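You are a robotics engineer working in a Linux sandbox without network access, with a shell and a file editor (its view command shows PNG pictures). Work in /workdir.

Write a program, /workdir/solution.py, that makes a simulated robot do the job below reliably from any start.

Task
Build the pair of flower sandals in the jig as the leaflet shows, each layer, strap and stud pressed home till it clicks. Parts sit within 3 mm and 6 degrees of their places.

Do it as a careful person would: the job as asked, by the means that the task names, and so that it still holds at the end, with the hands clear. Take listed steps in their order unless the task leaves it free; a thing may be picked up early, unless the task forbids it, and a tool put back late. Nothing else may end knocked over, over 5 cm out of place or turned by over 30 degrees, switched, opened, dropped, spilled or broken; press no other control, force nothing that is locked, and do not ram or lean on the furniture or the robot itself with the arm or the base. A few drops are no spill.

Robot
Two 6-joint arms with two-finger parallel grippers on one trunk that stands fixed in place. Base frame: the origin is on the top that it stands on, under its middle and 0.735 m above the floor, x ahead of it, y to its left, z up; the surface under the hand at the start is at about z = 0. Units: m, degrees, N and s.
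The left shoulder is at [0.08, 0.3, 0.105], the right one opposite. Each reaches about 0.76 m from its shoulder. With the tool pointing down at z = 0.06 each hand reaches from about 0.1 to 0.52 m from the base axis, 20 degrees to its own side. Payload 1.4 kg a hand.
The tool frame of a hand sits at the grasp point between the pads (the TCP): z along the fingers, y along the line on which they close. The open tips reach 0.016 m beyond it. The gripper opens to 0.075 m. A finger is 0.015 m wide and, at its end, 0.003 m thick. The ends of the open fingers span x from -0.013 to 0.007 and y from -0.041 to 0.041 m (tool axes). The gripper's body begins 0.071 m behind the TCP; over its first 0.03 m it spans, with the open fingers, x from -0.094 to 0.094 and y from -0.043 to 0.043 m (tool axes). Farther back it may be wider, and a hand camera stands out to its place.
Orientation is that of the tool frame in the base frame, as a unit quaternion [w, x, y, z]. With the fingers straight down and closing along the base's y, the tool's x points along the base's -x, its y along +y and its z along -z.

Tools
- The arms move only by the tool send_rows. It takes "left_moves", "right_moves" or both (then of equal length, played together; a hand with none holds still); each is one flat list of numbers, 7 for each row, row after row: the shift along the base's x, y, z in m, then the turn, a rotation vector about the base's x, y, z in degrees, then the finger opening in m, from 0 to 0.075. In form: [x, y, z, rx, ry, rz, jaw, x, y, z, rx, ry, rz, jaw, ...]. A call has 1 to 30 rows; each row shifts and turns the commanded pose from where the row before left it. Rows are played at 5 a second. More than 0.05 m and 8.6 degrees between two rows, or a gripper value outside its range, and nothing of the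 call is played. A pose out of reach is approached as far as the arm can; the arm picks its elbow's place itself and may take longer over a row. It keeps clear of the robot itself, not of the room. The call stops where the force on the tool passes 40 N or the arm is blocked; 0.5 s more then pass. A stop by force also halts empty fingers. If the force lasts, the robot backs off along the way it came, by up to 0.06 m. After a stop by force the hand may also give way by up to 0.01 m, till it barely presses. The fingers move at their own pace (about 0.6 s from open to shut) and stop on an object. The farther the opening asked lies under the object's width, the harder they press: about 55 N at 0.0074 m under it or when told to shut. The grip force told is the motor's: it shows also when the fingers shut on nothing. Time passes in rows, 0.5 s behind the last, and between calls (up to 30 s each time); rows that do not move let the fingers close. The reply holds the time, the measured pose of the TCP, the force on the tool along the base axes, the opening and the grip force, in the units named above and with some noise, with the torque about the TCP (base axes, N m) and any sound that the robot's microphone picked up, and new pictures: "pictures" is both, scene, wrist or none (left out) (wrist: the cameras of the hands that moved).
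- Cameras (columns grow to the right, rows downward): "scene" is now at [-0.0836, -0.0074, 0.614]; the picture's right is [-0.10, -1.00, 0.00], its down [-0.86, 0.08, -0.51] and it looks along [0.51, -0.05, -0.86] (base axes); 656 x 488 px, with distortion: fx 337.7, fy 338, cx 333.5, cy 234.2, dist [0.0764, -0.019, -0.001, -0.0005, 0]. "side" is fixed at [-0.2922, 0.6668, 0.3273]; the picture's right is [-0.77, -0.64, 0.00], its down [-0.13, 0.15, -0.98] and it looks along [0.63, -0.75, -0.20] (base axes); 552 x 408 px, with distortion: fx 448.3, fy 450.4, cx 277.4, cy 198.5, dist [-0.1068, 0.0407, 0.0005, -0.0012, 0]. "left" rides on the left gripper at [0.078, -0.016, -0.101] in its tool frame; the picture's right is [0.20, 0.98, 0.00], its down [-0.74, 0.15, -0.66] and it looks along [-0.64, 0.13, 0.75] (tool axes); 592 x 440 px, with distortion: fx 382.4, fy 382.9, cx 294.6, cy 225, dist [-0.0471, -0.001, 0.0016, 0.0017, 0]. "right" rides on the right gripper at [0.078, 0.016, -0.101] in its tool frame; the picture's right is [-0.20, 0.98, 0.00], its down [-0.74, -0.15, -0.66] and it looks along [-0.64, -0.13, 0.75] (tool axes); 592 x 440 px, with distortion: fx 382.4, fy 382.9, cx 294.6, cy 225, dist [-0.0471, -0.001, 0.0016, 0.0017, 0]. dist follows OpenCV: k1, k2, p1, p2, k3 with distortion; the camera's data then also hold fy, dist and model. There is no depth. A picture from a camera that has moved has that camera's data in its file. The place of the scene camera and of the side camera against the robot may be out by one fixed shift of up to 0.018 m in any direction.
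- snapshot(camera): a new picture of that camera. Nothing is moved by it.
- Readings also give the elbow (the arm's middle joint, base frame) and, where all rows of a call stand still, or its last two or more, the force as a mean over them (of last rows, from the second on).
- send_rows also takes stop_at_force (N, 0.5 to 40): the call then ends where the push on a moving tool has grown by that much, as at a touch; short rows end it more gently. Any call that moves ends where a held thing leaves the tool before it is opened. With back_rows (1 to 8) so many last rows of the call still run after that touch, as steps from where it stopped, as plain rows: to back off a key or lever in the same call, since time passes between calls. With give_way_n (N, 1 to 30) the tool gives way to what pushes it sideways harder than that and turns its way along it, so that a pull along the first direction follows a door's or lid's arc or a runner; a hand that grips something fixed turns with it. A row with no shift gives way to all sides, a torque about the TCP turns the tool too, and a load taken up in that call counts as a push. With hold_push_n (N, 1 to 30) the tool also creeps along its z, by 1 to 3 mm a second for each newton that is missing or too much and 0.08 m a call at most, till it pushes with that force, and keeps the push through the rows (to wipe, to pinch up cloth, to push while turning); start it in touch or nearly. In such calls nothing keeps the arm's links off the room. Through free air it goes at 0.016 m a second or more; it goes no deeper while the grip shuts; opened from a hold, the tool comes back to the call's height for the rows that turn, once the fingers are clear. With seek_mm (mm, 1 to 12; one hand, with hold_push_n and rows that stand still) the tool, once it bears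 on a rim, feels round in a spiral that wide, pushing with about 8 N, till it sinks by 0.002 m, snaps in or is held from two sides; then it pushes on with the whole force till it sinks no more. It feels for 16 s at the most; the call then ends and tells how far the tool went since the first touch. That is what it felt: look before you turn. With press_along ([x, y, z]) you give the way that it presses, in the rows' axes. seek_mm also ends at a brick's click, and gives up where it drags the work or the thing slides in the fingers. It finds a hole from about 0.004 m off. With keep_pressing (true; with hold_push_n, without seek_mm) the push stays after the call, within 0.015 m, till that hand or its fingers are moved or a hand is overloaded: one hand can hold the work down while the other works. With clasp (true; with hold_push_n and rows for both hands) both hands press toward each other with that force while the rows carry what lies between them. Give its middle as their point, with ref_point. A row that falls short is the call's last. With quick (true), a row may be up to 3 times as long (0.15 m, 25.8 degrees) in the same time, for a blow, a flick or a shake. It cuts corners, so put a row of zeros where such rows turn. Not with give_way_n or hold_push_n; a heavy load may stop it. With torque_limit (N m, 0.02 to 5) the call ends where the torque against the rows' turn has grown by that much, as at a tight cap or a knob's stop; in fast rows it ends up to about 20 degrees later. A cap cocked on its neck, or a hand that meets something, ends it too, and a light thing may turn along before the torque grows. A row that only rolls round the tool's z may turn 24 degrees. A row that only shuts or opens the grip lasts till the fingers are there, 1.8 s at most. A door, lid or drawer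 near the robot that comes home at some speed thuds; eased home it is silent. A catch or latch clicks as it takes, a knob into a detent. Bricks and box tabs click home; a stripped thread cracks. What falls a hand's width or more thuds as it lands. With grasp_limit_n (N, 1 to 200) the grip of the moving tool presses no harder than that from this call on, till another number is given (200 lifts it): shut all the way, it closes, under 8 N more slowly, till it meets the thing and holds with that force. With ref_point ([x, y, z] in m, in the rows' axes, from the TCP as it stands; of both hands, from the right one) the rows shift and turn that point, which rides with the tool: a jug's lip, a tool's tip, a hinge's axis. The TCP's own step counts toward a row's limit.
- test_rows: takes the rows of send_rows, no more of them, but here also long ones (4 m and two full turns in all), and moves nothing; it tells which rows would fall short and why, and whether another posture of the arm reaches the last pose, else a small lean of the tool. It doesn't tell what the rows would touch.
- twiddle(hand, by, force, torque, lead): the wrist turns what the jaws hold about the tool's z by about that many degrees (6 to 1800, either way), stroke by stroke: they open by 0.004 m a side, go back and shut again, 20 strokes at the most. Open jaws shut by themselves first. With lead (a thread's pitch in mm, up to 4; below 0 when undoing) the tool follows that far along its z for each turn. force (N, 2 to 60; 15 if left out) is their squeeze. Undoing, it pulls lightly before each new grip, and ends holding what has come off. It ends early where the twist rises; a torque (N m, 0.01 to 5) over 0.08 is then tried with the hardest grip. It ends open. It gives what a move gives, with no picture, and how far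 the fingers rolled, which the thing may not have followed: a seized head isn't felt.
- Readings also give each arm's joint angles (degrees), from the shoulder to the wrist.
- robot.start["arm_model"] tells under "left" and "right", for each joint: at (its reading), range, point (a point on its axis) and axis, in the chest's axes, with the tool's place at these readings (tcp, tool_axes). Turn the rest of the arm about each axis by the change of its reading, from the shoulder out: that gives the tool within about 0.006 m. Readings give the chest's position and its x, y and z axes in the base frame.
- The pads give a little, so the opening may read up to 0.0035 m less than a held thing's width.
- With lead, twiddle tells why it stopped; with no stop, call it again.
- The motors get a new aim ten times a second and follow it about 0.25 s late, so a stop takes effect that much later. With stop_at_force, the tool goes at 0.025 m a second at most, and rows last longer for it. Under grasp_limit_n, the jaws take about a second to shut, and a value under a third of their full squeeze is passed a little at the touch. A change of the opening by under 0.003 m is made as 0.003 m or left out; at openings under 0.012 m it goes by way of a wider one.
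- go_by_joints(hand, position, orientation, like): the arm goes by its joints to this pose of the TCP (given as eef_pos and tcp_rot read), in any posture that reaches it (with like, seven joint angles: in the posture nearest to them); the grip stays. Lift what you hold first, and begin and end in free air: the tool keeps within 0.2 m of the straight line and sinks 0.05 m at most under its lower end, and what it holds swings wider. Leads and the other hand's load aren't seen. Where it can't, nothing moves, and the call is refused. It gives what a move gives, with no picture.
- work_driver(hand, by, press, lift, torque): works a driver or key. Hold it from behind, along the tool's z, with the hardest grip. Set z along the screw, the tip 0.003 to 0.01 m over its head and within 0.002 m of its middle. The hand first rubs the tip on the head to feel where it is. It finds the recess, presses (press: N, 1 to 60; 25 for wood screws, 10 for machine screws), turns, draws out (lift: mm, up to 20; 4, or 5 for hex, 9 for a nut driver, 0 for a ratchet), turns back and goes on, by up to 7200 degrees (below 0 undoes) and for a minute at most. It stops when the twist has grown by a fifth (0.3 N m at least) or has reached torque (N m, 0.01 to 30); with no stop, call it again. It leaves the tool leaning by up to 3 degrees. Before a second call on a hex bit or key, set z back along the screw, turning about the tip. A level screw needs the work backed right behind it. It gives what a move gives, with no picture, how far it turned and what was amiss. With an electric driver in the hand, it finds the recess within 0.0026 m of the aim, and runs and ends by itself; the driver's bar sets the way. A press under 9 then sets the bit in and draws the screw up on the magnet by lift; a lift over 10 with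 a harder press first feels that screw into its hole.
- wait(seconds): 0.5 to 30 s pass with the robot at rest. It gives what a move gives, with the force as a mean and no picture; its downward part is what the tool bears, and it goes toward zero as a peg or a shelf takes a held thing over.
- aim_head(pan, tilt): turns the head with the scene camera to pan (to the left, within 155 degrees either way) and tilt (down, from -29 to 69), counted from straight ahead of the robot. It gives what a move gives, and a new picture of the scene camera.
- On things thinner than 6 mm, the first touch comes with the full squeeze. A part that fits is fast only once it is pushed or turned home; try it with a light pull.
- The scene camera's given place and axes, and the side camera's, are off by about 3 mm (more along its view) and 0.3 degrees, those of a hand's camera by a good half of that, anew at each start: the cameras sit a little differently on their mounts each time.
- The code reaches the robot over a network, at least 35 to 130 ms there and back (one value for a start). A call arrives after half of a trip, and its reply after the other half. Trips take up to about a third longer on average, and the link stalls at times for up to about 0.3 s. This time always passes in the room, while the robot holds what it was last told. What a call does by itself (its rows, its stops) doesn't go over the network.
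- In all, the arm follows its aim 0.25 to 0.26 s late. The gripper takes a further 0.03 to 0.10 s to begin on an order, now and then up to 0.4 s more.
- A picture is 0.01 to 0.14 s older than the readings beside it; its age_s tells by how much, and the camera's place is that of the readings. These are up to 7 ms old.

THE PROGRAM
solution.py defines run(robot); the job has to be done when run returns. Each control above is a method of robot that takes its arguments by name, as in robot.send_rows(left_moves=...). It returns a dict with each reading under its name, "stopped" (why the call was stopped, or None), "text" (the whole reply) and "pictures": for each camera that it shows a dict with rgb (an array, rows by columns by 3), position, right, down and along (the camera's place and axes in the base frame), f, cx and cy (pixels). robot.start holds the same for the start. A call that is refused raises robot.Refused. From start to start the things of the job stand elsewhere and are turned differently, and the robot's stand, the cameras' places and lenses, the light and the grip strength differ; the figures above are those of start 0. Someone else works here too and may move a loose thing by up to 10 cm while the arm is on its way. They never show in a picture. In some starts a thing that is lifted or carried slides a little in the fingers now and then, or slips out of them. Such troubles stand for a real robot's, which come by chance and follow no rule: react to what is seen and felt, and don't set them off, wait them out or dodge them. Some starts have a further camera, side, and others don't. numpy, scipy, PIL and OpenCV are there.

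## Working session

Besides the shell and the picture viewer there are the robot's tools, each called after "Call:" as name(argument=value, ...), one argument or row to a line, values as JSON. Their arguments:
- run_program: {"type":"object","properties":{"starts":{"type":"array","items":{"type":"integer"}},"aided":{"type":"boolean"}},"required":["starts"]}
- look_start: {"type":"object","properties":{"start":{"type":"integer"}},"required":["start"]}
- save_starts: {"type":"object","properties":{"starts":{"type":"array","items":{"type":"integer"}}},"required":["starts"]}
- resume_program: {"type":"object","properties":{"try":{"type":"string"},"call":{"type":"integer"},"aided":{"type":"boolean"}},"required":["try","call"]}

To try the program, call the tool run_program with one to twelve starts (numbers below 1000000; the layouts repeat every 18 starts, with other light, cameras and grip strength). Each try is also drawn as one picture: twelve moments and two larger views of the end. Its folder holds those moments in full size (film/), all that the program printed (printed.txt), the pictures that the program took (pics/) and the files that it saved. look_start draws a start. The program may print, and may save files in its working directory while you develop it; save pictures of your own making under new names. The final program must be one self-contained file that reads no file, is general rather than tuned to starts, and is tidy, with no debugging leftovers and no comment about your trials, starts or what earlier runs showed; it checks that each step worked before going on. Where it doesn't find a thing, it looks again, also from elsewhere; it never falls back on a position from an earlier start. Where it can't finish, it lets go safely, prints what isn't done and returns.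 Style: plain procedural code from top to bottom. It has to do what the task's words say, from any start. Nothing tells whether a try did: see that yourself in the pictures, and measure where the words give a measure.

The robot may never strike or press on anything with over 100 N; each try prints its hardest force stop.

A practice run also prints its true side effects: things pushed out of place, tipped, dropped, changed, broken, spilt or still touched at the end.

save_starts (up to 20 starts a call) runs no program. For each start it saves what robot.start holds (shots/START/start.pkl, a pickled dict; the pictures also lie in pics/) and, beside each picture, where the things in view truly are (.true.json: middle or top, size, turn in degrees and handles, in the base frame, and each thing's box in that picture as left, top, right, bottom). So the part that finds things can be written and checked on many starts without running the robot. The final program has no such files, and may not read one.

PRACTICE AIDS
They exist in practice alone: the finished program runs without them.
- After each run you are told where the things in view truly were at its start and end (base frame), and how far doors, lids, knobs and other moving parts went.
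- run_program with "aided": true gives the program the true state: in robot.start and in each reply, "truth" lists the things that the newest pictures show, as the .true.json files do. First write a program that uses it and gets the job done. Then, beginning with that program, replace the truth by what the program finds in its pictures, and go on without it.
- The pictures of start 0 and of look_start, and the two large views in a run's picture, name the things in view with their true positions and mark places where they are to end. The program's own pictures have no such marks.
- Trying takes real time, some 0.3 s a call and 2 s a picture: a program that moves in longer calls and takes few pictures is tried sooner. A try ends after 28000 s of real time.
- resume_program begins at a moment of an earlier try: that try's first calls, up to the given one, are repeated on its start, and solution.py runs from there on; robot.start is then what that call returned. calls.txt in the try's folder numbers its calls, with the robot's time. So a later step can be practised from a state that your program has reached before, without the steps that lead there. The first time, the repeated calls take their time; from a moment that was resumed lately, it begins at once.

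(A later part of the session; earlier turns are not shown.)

View /workdir/view/a.png

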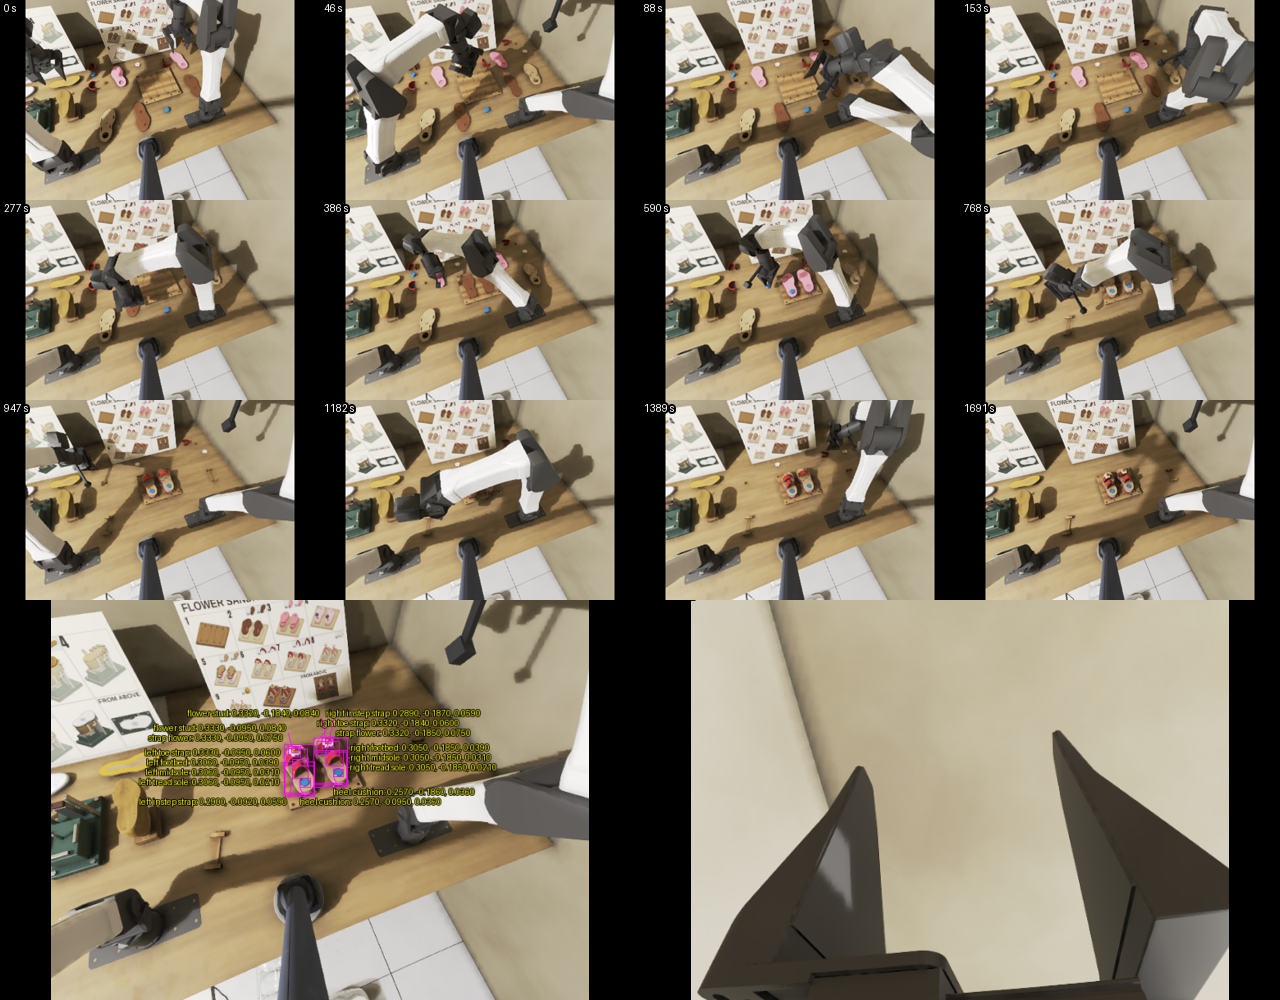

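Call:
run_program(
  starts=[106,107,108,109,110,111],
)

```text
start 106: the program ran to its end; ended at 1326 s after 796 calls; force stops 0; side effects: none; picture: runs/036_start106/film.png
truly, at the start (base frame, m): left tread sole middle [0.213, 0.118, 0.007], turned 9.0 degrees; heel cushion middle [0.148, -0.005, 0.007], turned 173.0 degrees; strap flower middle [0.388, -0.287, 0.003], turned 154.0 degrees; right tread sole middle [0.218, -0.208, 0.007], turned 175.0 degrees; heel cushion middle [0.35, -0.223, 0.007], turned -69.0 degrees; strap flower middle [0.419, -0.075, 0.003], turned -54.0 degrees; left midsole middle [0.439, 0.118, 0.009], turned -2.0 degrees; left footbed middle [0.352, 0.246, 0.016], turned -21.0 degrees; left toe strap middle [0.482, 0.302, 0.011], turned -15.0 degrees; left instep strap middle [0.535, 0.216, 0.011], turned 161.0 degrees; flower stud middle [0.466, -0.085, 0.006], turned 24.0 degrees; right midsole middle [0.465, -0.21, 0.009], turned 0.0 degrees; right footbed middle [0.245, -0.311, 0.016], turned -3.0 degrees; right toe strap middle [0.483, -0.298, 0.011], turned 27.0 degrees; right instep strap middle [0.557, -0.391, 0.011], turned 96.0 degrees; flower stud middle [0.434, 0.051, 0.006], turned 113.0 degrees
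truly, at the end (base frame, m): left tread sole middle [0.305, 0.005, 0.021], turned 0.0 degrees; heel cushion middle [0.256, 0.006, 0.036], turned 98.0 degrees; strap flower middle [0.333, -0.086, 0.075], turned -144.0 degrees; right tread sole middle [0.306, -0.086, 0.021], turned 0.0 degrees; heel cushion middle [0.257, -0.086, 0.036], turned -113.0 degrees; strap flower middle [0.332, 0.005, 0.075], turned -72.0 degrees; left midsole middle [0.305, 0.005, 0.031], turned 0.0 degrees; left footbed middle [0.305, 0.005, 0.039], turned 0.0 degrees; left toe strap middle [0.333, 0.005, 0.06], turned -1.0 degrees; left instep strap middle [0.29, 0.008, 0.059], turned 0.0 degrees; flower stud middle [0.333, -0.085, 0.084], turned -130.0 degrees; right midsole middle [0.306, -0.086, 0.031], turned 0.0 degrees; right footbed middle [0.306, -0.086, 0.039], turned 1.0 degrees; right toe strap middle [0.333, -0.085, 0.06], turned 0.0 degrees; right instep strap middle [0.29, -0.089, 0.059], turned 0.0 degrees; flower stud middle [0.333, 0.005, 0.084], turned 98.0 degrees
the right flower is not where it was
Both sandals are built.

start 107: the program ran to its end; ended at 1413 s after 832 calls; force stops 1, the hardest at 50 N; side effects: none; picture: runs/036_start107/film.png
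truly, at the start (base frame, m): left tread sole middle [0.198, 0.109, 0.007], turned 26.0 degrees; heel cushion middle [0.494, -0.048, 0.007], turned 137.0 degrees; strap flower middle [0.391, 0.252, 0.003], turned 20.0 degrees; right tread sole middle [0.233, -0.199, 0.007], turned -168.0 degrees; heel cushion middle [0.41, -0.192, 0.007], turned -32.0 degrees; strap flower middle [0.451, 0.01, 0.003], turned -96.0 degrees; left midsole middle [0.468, 0.155, 0.009], turned -96.0 degrees; left footbed middle [0.231, 0.256, 0.016], turned -18.0 degrees; left toe strap middle [0.584, 0.235, 0.011], turned -21.0 degrees; left instep strap middle [0.512, 0.278, 0.011], turned -98.0 degrees; flower stud middle [0.34, -0.175, 0.006], turned -36.0 degrees; right midsole middle [0.432, -0.264, 0.009], turned -1.0 degrees; right footbed middle [0.256, -0.349, 0.016], turned 10.0 degrees; right toe strap middle [0.466, -0.353, 0.011], turned -45.0 degrees; right instep strap middle [0.617, -0.299, 0.011], turned 138.0 degrees; flower stud middle [0.56, -0.341, 0.006], turned 169.0 degrees
truly, at the end (base frame, m): left tread sole middle [0.306, 0.005, 0.021], turned 0.0 degrees; heel cushion middle [0.257, 0.007, 0.036], turned 137.0 degrees; strap flower middle [0.333, 0.004, 0.075], turned -73.0 degrees; right tread sole middle [0.305, -0.085, 0.021], turned 0.0 degrees; heel cushion middle [0.257, -0.087, 0.036], turned -72.0 degrees; strap flower middle [0.332, -0.084, 0.075], turned -71.0 degrees; left midsole middle [0.306, 0.005, 0.031], turned -1.0 degrees; left footbed middle [0.306, 0.005, 0.039], turned -1.0 degrees; left toe strap middle [0.333, 0.005, 0.06], turned -2.0 degrees; left instep strap middle [0.29, 0.008, 0.059], turned -1.0 degrees; flower stud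 middle [0.333, -0.085, 0.084], turned 171.0 degrees; right midsole middle [0.305, -0.085, 0.031], turned 1.0 degrees; right footbed middle [0.305, -0.085, 0.039], turned 1.0 degrees; right toe strap middle [0.333, -0.085, 0.06], turned 1.0 degrees; right instep strap middle [0.29, -0.088, 0.059], turned 1.0 degrees; flower stud middle [0.333, 0.005, 0.084], turned 153.0 degrees
the right instep strap needs another grasp
the right flower is not where it was
the right flower slipped out of the fingers
Both sandals are built.

start 108: the program ran to its end; ended at 1340 s after 830 calls; force stops 0; side effects: none; picture: runs/036_start108/film.png
truly, at the start (base frame, m): left tread sole middle [0.18, 0.13, 0.007], turned -180.0 degrees; heel cushion middle [0.146, -0.003, 0.007], turned -145.0 degrees; strap flower middle [0.577, 0.236, 0.003], turned 67.0 degrees; right tread sole middle [0.204, -0.21, 0.007], turned -7.0 degrees; heel cushion middle [0.357, 0.096, 0.007], turned 61.0 degrees; strap flower middle [0.405, 0.212, 0.003], turned 99.0 degrees; left midsole middle [0.465, 0.13, 0.009], turned 0.0 degrees; left footbed middle [0.235, 0.268, 0.016], turned -19.0 degrees; left toe strap middle [0.373, 0.307, 0.011], turned 91.0 degrees; left instep strap middle [0.518, 0.215, 0.011], turned -86.0 degrees; flower stud middle [0.45, 0.035, 0.006], turned -87.0 degrees; right midsole middle [0.43, -0.213, 0.009], turned 5.0 degrees; right footbed middle [0.234, -0.342, 0.016], turned -11.0 degrees; right toe strap middle [0.468, -0.413, 0.011], turned 120.0 degrees; right instep strap middle [0.426, -0.317, 0.011], turned 80.0 degrees; flower stud middle [0.435, -0.089, 0.006], turned 95.0 degrees
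truly, at the end (base frame, m): left tread sole middle [0.306, 0.006, 0.021], turned 0.0 degrees; heel cushion middle [0.258, 0.005, 0.036], turned 149.0 degrees; strap flower middle [0.334, -0.085, 0.075], turned 144.0 degrees; right tread sole middle [0.307, -0.085, 0.021], turned 0.0 degrees; heel cushion middle [0.259, -0.085, 0.036], turned -165.0 degrees; strap flower middle [0.333, 0.007, 0.075], turned -146.0 degrees; left midsole middle [0.306, 0.006, 0.031], turned 0.0 degrees; left footbed middle [0.306, 0.006, 0.039], turned 0.0 degrees; left toe strap middle [0.333, 0.006, 0.06], turned 0.0 degrees; left instep strap middle [0.29, 0.008, 0.059], turned 0.0 degrees; flower stud middle [0.333, 0.006, 0.084], turned -94.0 degrees; right midsole middle [0.307, -0.085, 0.031], turned 0.0 degrees; right footbed middle [0.307, -0.085, 0.039], turned -1.0 degrees; right toe strap middle [0.334, -0.086, 0.06], turned -1.0 degrees; right instep strap middle [0.291, -0.088, 0.059], turned -2.0 degrees; flower stud middle [0.334, -0.086, 0.084], turned 128.0 degrees
something is in the way of the left toe strap
Both sandals are built.

start 109: the program ran to its end; ended at 1536 s after 870 calls; force stops 0; side effects: none; picture: runs/036_start109/film.png
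truly, at the start (base frame, m): left tread sole middle [0.292, 0.129, 0.007], turned 169.0 degrees; heel cushion middle [0.603, 0.197, 0.007], turned 155.0 degrees; strap flower middle [0.415, -0.045, 0.003], turned -160.0 degrees; right tread sole middle [0.246, -0.194, 0.007], turned -9.0 degrees; heel cushion middle [0.48, 0.009, 0.007], turned 61.0 degrees; strap flower middle [0.404, -0.392, 0.003], turned -122.0 degrees; left midsole middle [0.465, 0.13, 0.009], turned 0.0 degrees; left footbed middle [0.291, 0.269, 0.016], turned -11.0 degrees; left toe strap middle [0.612, 0.259, 0.011], turned -17.0 degrees; left instep strap middle [0.46, 0.293, 0.011], turned -91.0 degrees; flower stud middle [0.162, -0.03, 0.006], turned 35.0 degrees; right midsole middle [0.423, -0.22, 0.009], turned -7.0 degrees; right footbed middle [0.21, -0.327, 0.016], turned 15.0 degrees; right toe strap middle [0.472, -0.43, 0.011], turned 19.0 degrees; right instep strap middle [0.465, -0.117, 0.011], turned -5.0 degrees; flower stud middle [0.505, 0.215, 0.006], turned -41.0 degrees
truly, at the end (base frame, m): left tread sole middle [0.306, 0.005, 0.021], turned 0.0 degrees; heel cushion middle [0.257, 0.005, 0.036], turned -148.0 degrees; strap flower middle [0.333, -0.087, 0.075], turned -144.0 degrees; right tread sole middle [0.306, -0.087, 0.021], turned 0.0 degrees; heel cushion middle [0.258, -0.086, 0.036], turned -15.0 degrees; strap flower middle [0.333, 0.004, 0.075], turned -2.0 degrees; left midsole middle [0.306, 0.005, 0.031], turned 0.0 degrees; left footbed middle [0.306, 0.005, 0.039], turned 0.0 degrees; left toe strap middle [0.333, 0.004, 0.06], turned -1.0 degrees; left instep strap middle [0.29, 0.007, 0.059], turned 0.0 degrees; flower stud middle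 [0.333, -0.087, 0.084], turned 34.0 degrees; right midsole middle [0.306, -0.087, 0.031], turned 0.0 degrees; right footbed middle [0.306, -0.087, 0.039], turned 0.0 degrees; right toe strap middle [0.333, -0.087, 0.06], turned -1.0 degrees; right instep strap middle [0.29, -0.089, 0.059], turned 0.0 degrees; flower stud middle [0.333, 0.004, 0.084], turned 65.0 degrees
the left cushion is not where it was
the right footbed slipped out of the fingers
the left toe strap is not where it was
the left instep strap slipped out of the fingers
Both sandals are built.

start 110: the program ran to its end; ended at 1539 s after 941 calls; force stops 0; side effects: none; picture: runs/036_start110/film.png
truly, at the start (base frame, m): left tread sole middle [0.292, -0.177, 0.007], turned 163.0 degrees; heel cushion middle [0.181, -0.289, 0.007], turned 167.0 degrees; strap flower middle [0.459, -0.645, 0.003], turned 169.0 degrees; right tread sole middle [0.146, -0.495, 0.007], turned -24.0 degrees; heel cushion middle [0.581, -0.592, 0.007], turned 34.0 degrees; strap flower middle [0.496, -0.263, 0.003], turned -177.0 degrees; left midsole middle [0.465, -0.17, 0.009], turned 0.0 degrees; left footbed middle [0.245, -0.035, 0.016], turned -18.0 degrees; left toe strap middle [0.432, -0.062, 0.011], turned 76.0 degrees; left instep strap middle [0.491, -0.325, 0.011], turned -73.0 degrees; flower stud middle [0.311, -0.527, 0.006], turned -158.0 degrees; right midsole middle [0.461, -0.507, 0.009], turned 3.0 degrees; right footbed middle [0.269, -0.62, 0.016], turned -3.0 degrees; right toe strap middle [0.407, -0.707, 0.011], turned 179.0 degrees; right instep strap middle [0.326, -0.729, 0.011], turned -172.0 degrees; flower stud middle [0.556, -0.049, 0.006], turned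 75.0 degrees
truly, at the end (base frame, m): left tread sole middle [0.305, -0.295, 0.021], turned -1.0 degrees; heel cushion middle [0.256, -0.294, 0.036], turned 103.0 degrees; strap flower middle [0.333, -0.386, 0.075], turned -71.0 degrees; right tread sole middle [0.306, -0.386, 0.021], turned 0.0 degrees; heel cushion middle [0.257, -0.386, 0.036], turned -44.0 degrees; strap flower middle [0.333, -0.295, 0.075], turned -75.0 degrees; left midsole middle [0.305, -0.295, 0.031], turned -1.0 degrees; left footbed middle [0.305, -0.295, 0.039], turned -2.0 degrees; left toe strap middle [0.332, -0.296, 0.06], turned -2.0 degrees; left instep strap middle [0.29, -0.292, 0.059], turned -2.0 degrees; flower stud middle [0.333, -0.385, 0.084], turned 172.0 degrees; right midsole middle [0.306, -0.386, 0.031], turned 1.0 degrees; right footbed middle [0.306, -0.386, 0.039], turned 1.0 degrees; right toe strap middle [0.333, -0.385, 0.06], turned 1.0 degrees; right instep strap middle [0.29, -0.388, 0.059], turned 0.0 degrees; flower stud middle [0.332, -0.296, 0.084], turned -92.0 degrees
truly, parts that move: eighth strap end turns from 0 (shut) to 125 (open) degrees: 125 at the start, 125 to 125 on the way, 125 at the end
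something is in the way of the left instep strap
Both sandals are built.

start 111: the program ran to its end; ended at 1645 s after 962 calls; force stops 0; side effects: none; picture: runs/036_start111/film.png
truly, at the start (base frame, m): left tread sole middle [0.046, -0.156, 0.007], turned -151.0 degrees; heel cushion middle [0.483, 0.108, 0.007], turned -47.0 degrees; strap flower middle [0.447, -0.1, 0.003], turned -138.0 degrees; right tread sole middle [0.222, -0.355, 0.007], turned 6.0 degrees; heel cushion middle [0.391, -0.098, 0.007], turned 91.0 degrees; strap flower middle [0.472, -0.486, 0.003], turned 17.0 degrees; left midsole middle [0.411, -0.012, 0.009], turned 1.0 degrees; left footbed middle [0.17, -0.004, 0.016], turned -9.0 degrees; left toe strap middle [0.366, 0.112, 0.024], turned 25.0 degrees; left instep strap middle [0.205, 0.088, 0.011], turned 73.0 degrees; flower stud middle [0.377, -0.277, 0.006], turned -42.0 degrees; right midsole middle [0.412, -0.353, 0.009], turned -8.0 degrees; right footbed middle [0.23, -0.498, 0.016], turned 2.0 degrees; right toe strap middle [0.372, -0.447, 0.011], turned 109.0 degrees; flower stud middle [0.303, -0.052, 0.006], turned -110.0 degrees; cemented insole middle [0.43, 0.269, 0.014], turned -90.0 degrees
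truly, at the end (base frame, m): left tread sole middle [0.254, -0.145, 0.021], turned -1.0 degrees; heel cushion middle [0.206, -0.145, 0.036], turned -122.0 degrees; strap flower middle [0.282, -0.146, 0.075], turned -146.0 degrees; right tread sole middle [0.256, -0.235, 0.021], turned 1.0 degrees; heel cushion middle [0.207, -0.236, 0.036], turned 24.0 degrees; strap flower middle [0.283, -0.234, 0.075], turned 146.0 degrees; left midsole middle [0.254, -0.145, 0.031], turned -1.0 degrees; left footbed middle [0.254, -0.145, 0.039], turned -1.0 degrees; left toe strap middle [0.282, -0.145, 0.06], turned -1.0 degrees; left instep strap middle [0.239, -0.142, 0.059], turned -1.0 degrees; flower stud middle [0.283, -0.234, 0.084], turned 34.0 degrees; right midsole middle [0.256, -0.235, 0.031], turned 1.0 degrees; right footbed middle [0.256, -0.235, 0.039], turned 1.0 degrees; right toe strap middle [0.283, -0.234, 0.06], turned 1.0 degrees; right instep strap middle [0.24, -0.238, 0.059], turned 2.0 degrees; flower stud middle [0.282, -0.145, 0.084], turned 85.0 degrees
the right footbed is not where it was
the left toe strap does not click
the left toe strap is not where it was
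the left toe strap is not where it was
the left toe strap is not where it was
Both sandals are built.
```

```bash
cd /workdir && cmp solution.py dev/final_035.py && echo same; ls runs/036_start107 runs/036_start107/film; head -3 runs/036_start107/calls.txt | cut -c1-200; grep -n -i "stop\|force" runs/036_start107/calls.txt | grep -v "stop_at_force" | cut -c1-220 | head; cat runs/036_start107/printed.txt; cp runs/036_start107/film.png view/a.png
```

```text
same
runs/036_start107:
calls.txt
film
film.png
pics
printed.txt
solution.py

runs/036_start107/film:
00_0s.png
01_32s.png
02_98s.png
03_143s.png
04_230s.png
05_355s.png
06_491s.png
07_752s.png
08_880s.png
09_1031s.png
10_1271s.png
11_1413s.png
1 5.8 s send_rows
2 11.2 s send_rows
3 11.3 s snapshot
the right instep strap needs another grasp
the right flower is not where it was
the right flower slipped out of the fingers
Both sandals are built.
```

View /workdir/view/a.png

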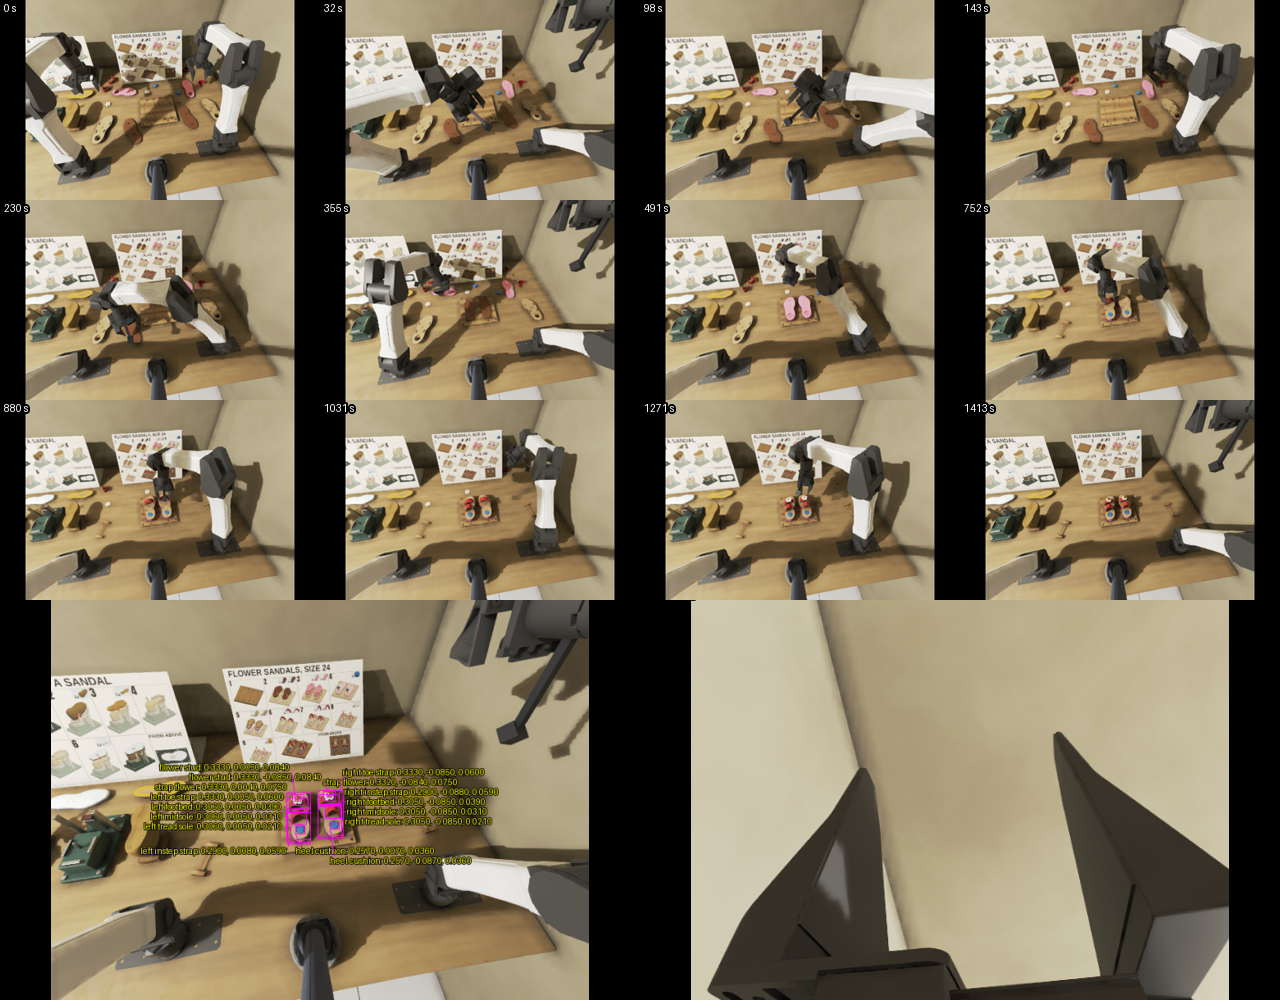

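Call:
run_program(
  starts=[112,113,114,115,116,117],
)

```text
start 112: the program ran to its end; ended at 1120 s after 707 calls; force stops 0; side effects: none; picture: runs/037_start112/film.png
truly, at the start (base frame, m): left tread sole middle [0.134, -0.001, 0.007], turned -131.0 degrees; heel cushion middle [0.431, -0.163, 0.007], turned 69.0 degrees; strap flower middle [0.427, -0.237, 0.003], turned 153.0 degrees; right tread sole middle [0.222, -0.317, 0.007], turned 0.0 degrees; heel cushion middle [0.245, 0.014, 0.007], turned 44.0 degrees; strap flower middle [0.534, -0.412, 0.003], turned -133.0 degrees; left midsole middle [0.41, 0.029, 0.009], turned -5.0 degrees; left footbed middle [0.181, 0.169, 0.016], turned -15.0 degrees; left toe strap middle [0.389, 0.191, 0.011], turned -5.0 degrees; left instep strap middle [0.502, 0.142, 0.011], turned 16.0 degrees; flower stud middle [0.442, 0.131, 0.006], turned 174.0 degrees; right midsole middle [0.396, -0.31, 0.009], turned 1.0 degrees; right footbed middle [0.235, -0.41, 0.016], turned 0.0 degrees; right toe strap middle [0.317, -0.523, 0.011], turned 37.0 degrees; right instep strap middle [0.438, -0.456, 0.011], turned 15.0 degrees; flower stud middle [0.377, -0.129, 0.006], turned -134.0 degrees
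truly, at the end (base frame, m): left tread sole middle [0.255, -0.095, 0.021], turned 0.0 degrees; heel cushion middle [0.207, -0.187, 0.036], turned 56.0 degrees; strap flower middle [0.283, -0.096, 0.075], turned -144.0 degrees; right tread sole middle [0.256, -0.185, 0.021], turned 1.0 degrees; heel cushion middle [0.207, -0.094, 0.036], turned -15.0 degrees; strap flower middle [0.283, -0.185, 0.075], turned -69.0 degrees; left midsole middle [0.255, -0.095, 0.031], turned 0.0 degrees; left footbed middle [0.255, -0.095, 0.039], turned -1.0 degrees; left toe strap middle [0.283, -0.095, 0.06], turned -1.0 degrees; left instep strap middle [0.24, -0.092, 0.059], turned 0.0 degrees; flower stud middle [0.283, -0.095, 0.084], turned 178.0 degrees; right midsole middle [0.256, -0.185, 0.031], turned 2.0 degrees; right footbed middle [0.256, -0.185, 0.039], turned 2.0 degrees; right toe strap middle [0.283, -0.185, 0.06], turned 1.0 degrees; right instep strap middle [0.24, -0.188, 0.059], turned 1.0 degrees; flower stud middle [0.283, -0.185, 0.084], turned -27.0 degrees
the right tread slipped out of the fingers
Both sandals are built.

start 113: the program ran to its end; ended at 1264 s after 780 calls; force stops 0; side effects: none; picture: runs/037_start113/film.png
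truly, at the start (base frame, m): left tread sole middle [0.247, 0.131, 0.007], turned 1.0 degrees; heel cushion middle [0.593, 0.253, 0.007], turned 130.0 degrees; strap flower middle [0.478, 0.061, 0.003], turned -164.0 degrees; right tread sole middle [0.233, -0.197, 0.007], turned -14.0 degrees; heel cushion middle [0.45, -0.326, 0.007], turned -107.0 degrees; strap flower middle [0.461, -0.004, 0.003], turned -106.0 degrees; left midsole middle [0.443, 0.131, 0.009], turned 0.0 degrees; left footbed middle [0.256, 0.252, 0.016], turned 17.0 degrees; left toe strap middle [0.45, 0.229, 0.011], turned 167.0 degrees; left instep strap middle [0.499, 0.301, 0.011], turned -2.0 degrees; flower stud middle [0.477, -0.126, 0.006], turned -166.0 degrees; right midsole middle [0.451, -0.206, 0.009], turned 1.0 degrees; right footbed middle [0.334, -0.321, 0.016], turned -11.0 degrees; right toe strap middle [0.601, -0.405, 0.011], turned -127.0 degrees; right instep strap middle [0.542, -0.295, 0.011], turned -123.0 degrees; flower stud middle [0.51, -0.124, 0.006], turned 3.0 degrees
truly, at the end (base frame, m): left tread sole middle [0.306, 0.007, 0.021], turned 0.0 degrees; heel cushion middle [0.257, 0.007, 0.036], turned 12.0 degrees; strap flower middle [0.334, 0.007, 0.075], turned -144.0 degrees; right tread sole middle [0.306, -0.086, 0.021], turned 0.0 degrees; heel cushion middle [0.258, -0.087, 0.036], turned -61.0 degrees; strap flower middle [0.334, -0.086, 0.075], turned -72.0 degrees; left midsole middle [0.306, 0.007, 0.031], turned 0.0 degrees; left footbed middle [0.306, 0.007, 0.039], turned 1.0 degrees; left toe strap middle [0.333, 0.007, 0.06], turned 0.0 degrees; left instep strap middle [0.29, 0.009, 0.059], turned 1.0 degrees; flower stud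 middle [0.334, -0.085, 0.084], turned -165.0 degrees; right midsole middle [0.306, -0.086, 0.031], turned 1.0 degrees; right footbed middle [0.306, -0.086, 0.039], turned 1.0 degrees; right toe strap middle [0.334, -0.085, 0.06], turned 0.0 degrees; right instep strap middle [0.291, -0.089, 0.059], turned 1.0 degrees; flower stud middle [0.333, 0.007, 0.084], turned -14.0 degrees
the jig cannot be made out
Both sandals are built.

start 114: the program ran to its end; ended at 1240 s after 791 calls; force stops 0; side effects: none; picture: runs/037_start114/film.png
truly, at the start (base frame, m): left tread sole middle [0.182, 0.086, 0.007], turned 33.0 degrees; heel cushion middle [0.477, -0.082, 0.007], turned -55.0 degrees; strap flower middle [0.455, -0.005, 0.003], turned 28.0 degrees; right tread sole middle [0.23, -0.211, 0.007], turned -2.0 degrees; heel cushion middle [0.485, -0.132, 0.007], turned 9.0 degrees; strap flower middle [0.526, -0.416, 0.003], turned 180.0 degrees; left midsole middle [0.411, 0.133, 0.009], turned -13.0 degrees; left footbed middle [0.205, 0.223, 0.016], turned -8.0 degrees; left toe strap middle [0.465, 0.258, 0.011], turned 96.0 degrees; left instep strap middle [0.375, 0.23, 0.011], turned 87.0 degrees; flower stud middle [0.168, -0.138, 0.006], turned -39.0 degrees; right midsole middle [0.465, -0.21, 0.009], turned 0.0 degrees; right footbed middle [0.249, -0.303, 0.016], turned 1.0 degrees; right toe strap middle [0.237, -0.398, 0.011], turned -7.0 degrees; right instep strap middle [0.454, -0.324, 0.011], turned 84.0 degrees; flower stud middle [0.504, -0.299, 0.006], turned 91.0 degrees
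truly, at the end (base frame, m): left tread sole middle [0.306, 0.005, 0.021], turned 0.0 degrees; heel cushion middle [0.257, -0.088, 0.036], turned 170.0 degrees; strap flower middle [0.333, 0.005, 0.075], turned -2.0 degrees; right tread sole middle [0.307, -0.086, 0.021], turned 0.0 degrees; heel cushion middle [0.257, 0.006, 0.036], turned 44.0 degrees; strap flower middle [0.333, -0.086, 0.075], turned 145.0 degrees; left midsole middle [0.306, 0.005, 0.031], turned 0.0 degrees; left footbed middle [0.306, 0.005, 0.039], turned 0.0 degrees; left toe strap middle [0.333, 0.005, 0.06], turned -1.0 degrees; left instep strap middle [0.29, 0.008, 0.059], turned -2.0 degrees; flower stud middle [0.334, -0.086, 0.084], turned -142.0 degrees; right midsole middle [0.307, -0.086, 0.031], turned 1.0 degrees; right footbed middle [0.307, -0.086, 0.039], turned 1.0 degrees; right toe strap middle [0.334, -0.086, 0.06], turned 1.0 degrees; right instep strap middle [0.291, -0.089, 0.059], turned 0.0 degrees; flower stud middle [0.333, 0.005, 0.084], turned 120.0 degrees
Both sandals are built.

start 115: the program ran to its end; ended at 1425 s after 893 calls; force stops 1, the hardest at 40 N; side effects: none; picture: runs/037_start115/film.png
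truly, at the start (base frame, m): left tread sole middle [0.182, 0.116, 0.007], turned 154.0 degrees; heel cushion middle [0.325, 0.329, 0.007], turned 173.0 degrees; strap flower middle [0.525, 0.227, 0.003], turned 119.0 degrees; right tread sole middle [0.266, -0.201, 0.007], turned -174.0 degrees; heel cushion middle [0.416, -0.105, 0.007], turned 144.0 degrees; strap flower middle [0.492, -0.347, 0.003], turned -59.0 degrees; left midsole middle [0.43, 0.117, 0.009], turned -6.0 degrees; left footbed middle [0.276, 0.229, 0.016], turned 0.0 degrees; left toe strap middle [0.258, 0.313, 0.011], turned -147.0 degrees; left instep strap middle [0.438, 0.249, 0.011], turned -131.0 degrees; flower stud middle [0.481, -0.049, 0.006], turned -153.0 degrees; right midsole middle [0.453, -0.206, 0.009], turned -3.0 degrees; right footbed middle [0.275, -0.297, 0.016], turned 1.0 degrees; right toe strap middle [0.592, -0.369, 0.011], turned -17.0 degrees; right instep strap middle [0.274, -0.407, 0.011], turned -3.0 degrees; flower stud middle [0.451, 0.018, 0.006], turned -74.0 degrees
truly, at the end (base frame, m): left tread sole middle [0.305, 0.006, 0.021], turned 0.0 degrees; heel cushion middle [0.256, 0.007, 0.036], turned 73.0 degrees; strap flower middle [0.332, 0.006, 0.075], turned -143.0 degrees; right tread sole middle [0.307, -0.086, 0.021], turned 0.0 degrees; heel cushion middle [0.259, -0.087, 0.036], turned -66.0 degrees; strap flower middle [0.334, -0.086, 0.075], turned -73.0 degrees; left midsole middle [0.305, 0.006, 0.031], turned 0.0 degrees; left footbed middle [0.305, 0.006, 0.039], turned 0.0 degrees; left toe strap middle [0.332, 0.006, 0.06], turned 0.0 degrees; left instep strap middle [0.289, 0.009, 0.059], turned 0.0 degrees; flower stud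 middle [0.334, -0.086, 0.084], turned -109.0 degrees; right midsole middle [0.307, -0.086, 0.031], turned 0.0 degrees; right footbed middle [0.307, -0.086, 0.039], turned 0.0 degrees; right toe strap middle [0.334, -0.086, 0.06], turned 0.0 degrees; right instep strap middle [0.291, -0.088, 0.059], turned 1.0 degrees; flower stud middle [0.332, 0.006, 0.084], turned -74.0 degrees
the jig cannot be made out
the right flower does not go in
Both sandals are built.

start 116: the program ran to its end; ended at 1319 s after 776 calls; force stops 0; side effects: none; picture: runs/037_start116/film.png
truly, at the start (base frame, m): left tread sole middle [0.159, 0.084, 0.007], turned 45.0 degrees; heel cushion middle [0.437, 0.206, 0.007], turned 36.0 degrees; strap flower middle [0.504, -0.048, 0.003], turned 170.0 degrees; right tread sole middle [0.141, -0.137, 0.007], turned 147.0 degrees; heel cushion middle [0.589, -0.354, 0.007], turned -109.0 degrees; strap flower middle [0.478, -0.102, 0.003], turned -92.0 degrees; left midsole middle [0.465, 0.13, 0.009], turned 0.0 degrees; left footbed middle [0.321, 0.278, 0.016], turned -23.0 degrees; left toe strap middle [0.297, 0.123, 0.011], turned 176.0 degrees; left instep strap middle [0.549, 0.198, 0.011], turned -85.0 degrees; flower stud middle [0.51, 0.005, 0.006], turned 153.0 degrees; right midsole middle [0.437, -0.213, 0.009], turned 0.0 degrees; right footbed middle [0.203, -0.337, 0.016], turned 14.0 degrees; right toe strap middle [0.373, -0.298, 0.011], turned 21.0 degrees; right instep strap middle [0.482, -0.298, 0.011], turned 166.0 degrees; flower stud middle [0.45, 0.015, 0.006], turned 46.0 degrees
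truly, at the end (base frame, m): left tread sole middle [0.306, 0.007, 0.021], turned 0.0 degrees; heel cushion middle [0.257, 0.008, 0.036], turned -111.0 degrees; strap flower middle [0.333, 0.006, 0.075], turned 144.0 degrees; right tread sole middle [0.305, -0.085, 0.021], turned 1.0 degrees; heel cushion middle [0.256, -0.085, 0.036], turned 60.0 degrees; strap flower middle [0.333, -0.085, 0.075], turned -144.0 degrees; left midsole middle [0.306, 0.007, 0.031], turned 0.0 degrees; left footbed middle [0.306, 0.007, 0.039], turned -1.0 degrees; left toe strap middle [0.333, 0.006, 0.06], turned -1.0 degrees; left instep strap middle [0.291, 0.009, 0.059], turned 0.0 degrees; flower stud middle [0.333, -0.084, 0.084], turned -54.0 degrees; right midsole middle [0.305, -0.085, 0.031], turned 0.0 degrees; right footbed middle [0.305, -0.085, 0.039], turned 0.0 degrees; right toe strap middle [0.333, -0.084, 0.06], turned 0.0 degrees; right instep strap middle [0.29, -0.087, 0.059], turned 1.0 degrees; flower stud middle [0.333, 0.006, 0.084], turned 63.0 degrees
Both sandals are built.

start 117: the program ran to its end; ended at 1293 s after 783 calls; force stops 0; side effects: none; picture: runs/037_start117/film.png
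truly, at the start (base frame, m): left tread sole middle [0.225, 0.125, 0.007], turned -10.0 degrees; heel cushion middle [0.433, -0.06, 0.007], turned 103.0 degrees; strap flower middle [0.164, -0.016, 0.003], turned -17.0 degrees; right tread sole middle [0.274, -0.203, 0.007], turned 3.0 degrees; heel cushion middle [0.507, -0.382, 0.007], turned -149.0 degrees; strap flower middle [0.387, -0.174, 0.003], turned 145.0 degrees; left midsole middle [0.465, 0.13, 0.009], turned 0.0 degrees; left footbed middle [0.306, 0.263, 0.016], turned 10.0 degrees; left toe strap middle [0.438, 0.234, 0.011], turned 57.0 degrees; left instep strap middle [0.527, 0.254, 0.011], turned 55.0 degrees; flower stud middle [0.489, -0.334, 0.006], turned -54.0 degrees; right midsole middle [0.38, -0.345, 0.009], turned 75.0 degrees; right footbed middle [0.207, -0.3, 0.016], turned 7.0 degrees; right toe strap middle [0.255, -0.412, 0.011], turned -163.0 degrees; right instep strap middle [0.478, -0.241, 0.011], turned 104.0 degrees; flower stud middle [0.46, -0.195, 0.006], turned -16.0 degrees
truly, at the end (base frame, m): left tread sole middle [0.306, 0.006, 0.021], turned 0.0 degrees; heel cushion middle [0.257, -0.086, 0.036], turned -135.0 degrees; strap flower middle [0.333, 0.005, 0.075], turned -70.0 degrees; right tread sole middle [0.305, -0.085, 0.021], turned 1.0 degrees; heel cushion middle [0.257, 0.006, 0.036], turned -57.0 degrees; strap flower middle [0.333, -0.085, 0.075], turned 73.0 degrees; left midsole middle [0.306, 0.006, 0.031], turned 0.0 degrees; left footbed middle [0.306, 0.006, 0.039], turned 0.0 degrees; left toe strap middle [0.333, 0.005, 0.06], turned 0.0 degrees; left instep strap middle [0.29, 0.008, 0.059], turned 0.0 degrees; flower stud middle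 [0.333, 0.005, 0.084], turned 12.0 degrees; right midsole middle [0.305, -0.085, 0.031], turned 1.0 degrees; right footbed middle [0.305, -0.085, 0.039], turned 1.0 degrees; right toe strap middle [0.333, -0.085, 0.06], turned 0.0 degrees; right instep strap middle [0.29, -0.088, 0.059], turned 1.0 degrees; flower stud middle [0.333, -0.085, 0.084], turned 14.0 degrees
the right tread is not where it was
Both sandals are built.
```

```bash
cd /workdir && cmp solution.py runs/037_start117/solution.py && cmp solution.py runs/035_start100/solution.py && echo "same file in all runs"; for p in "slipped" "not where it was" "in the way\|does not click\|does not go in" "jig cannot" "Both sandals" "Not done"; do echo "$p: $(cat runs/03[567]_*/printed.txt | grep -c "$p") times in $(grep -l "$p" runs/03[567]_*/printed.txt | wc -l) tries"; done
```

```text
same file in all runs
slipped: 7 times in 5 tries
not where it was: 12 times in 8 tries
in the way\|does not click\|does not go in: 4 times in 4 tries
jig cannot: 3 times in 3 tries
Both sandals: 18 times in 18 tries
Not done: 0 times in 0 tries
```

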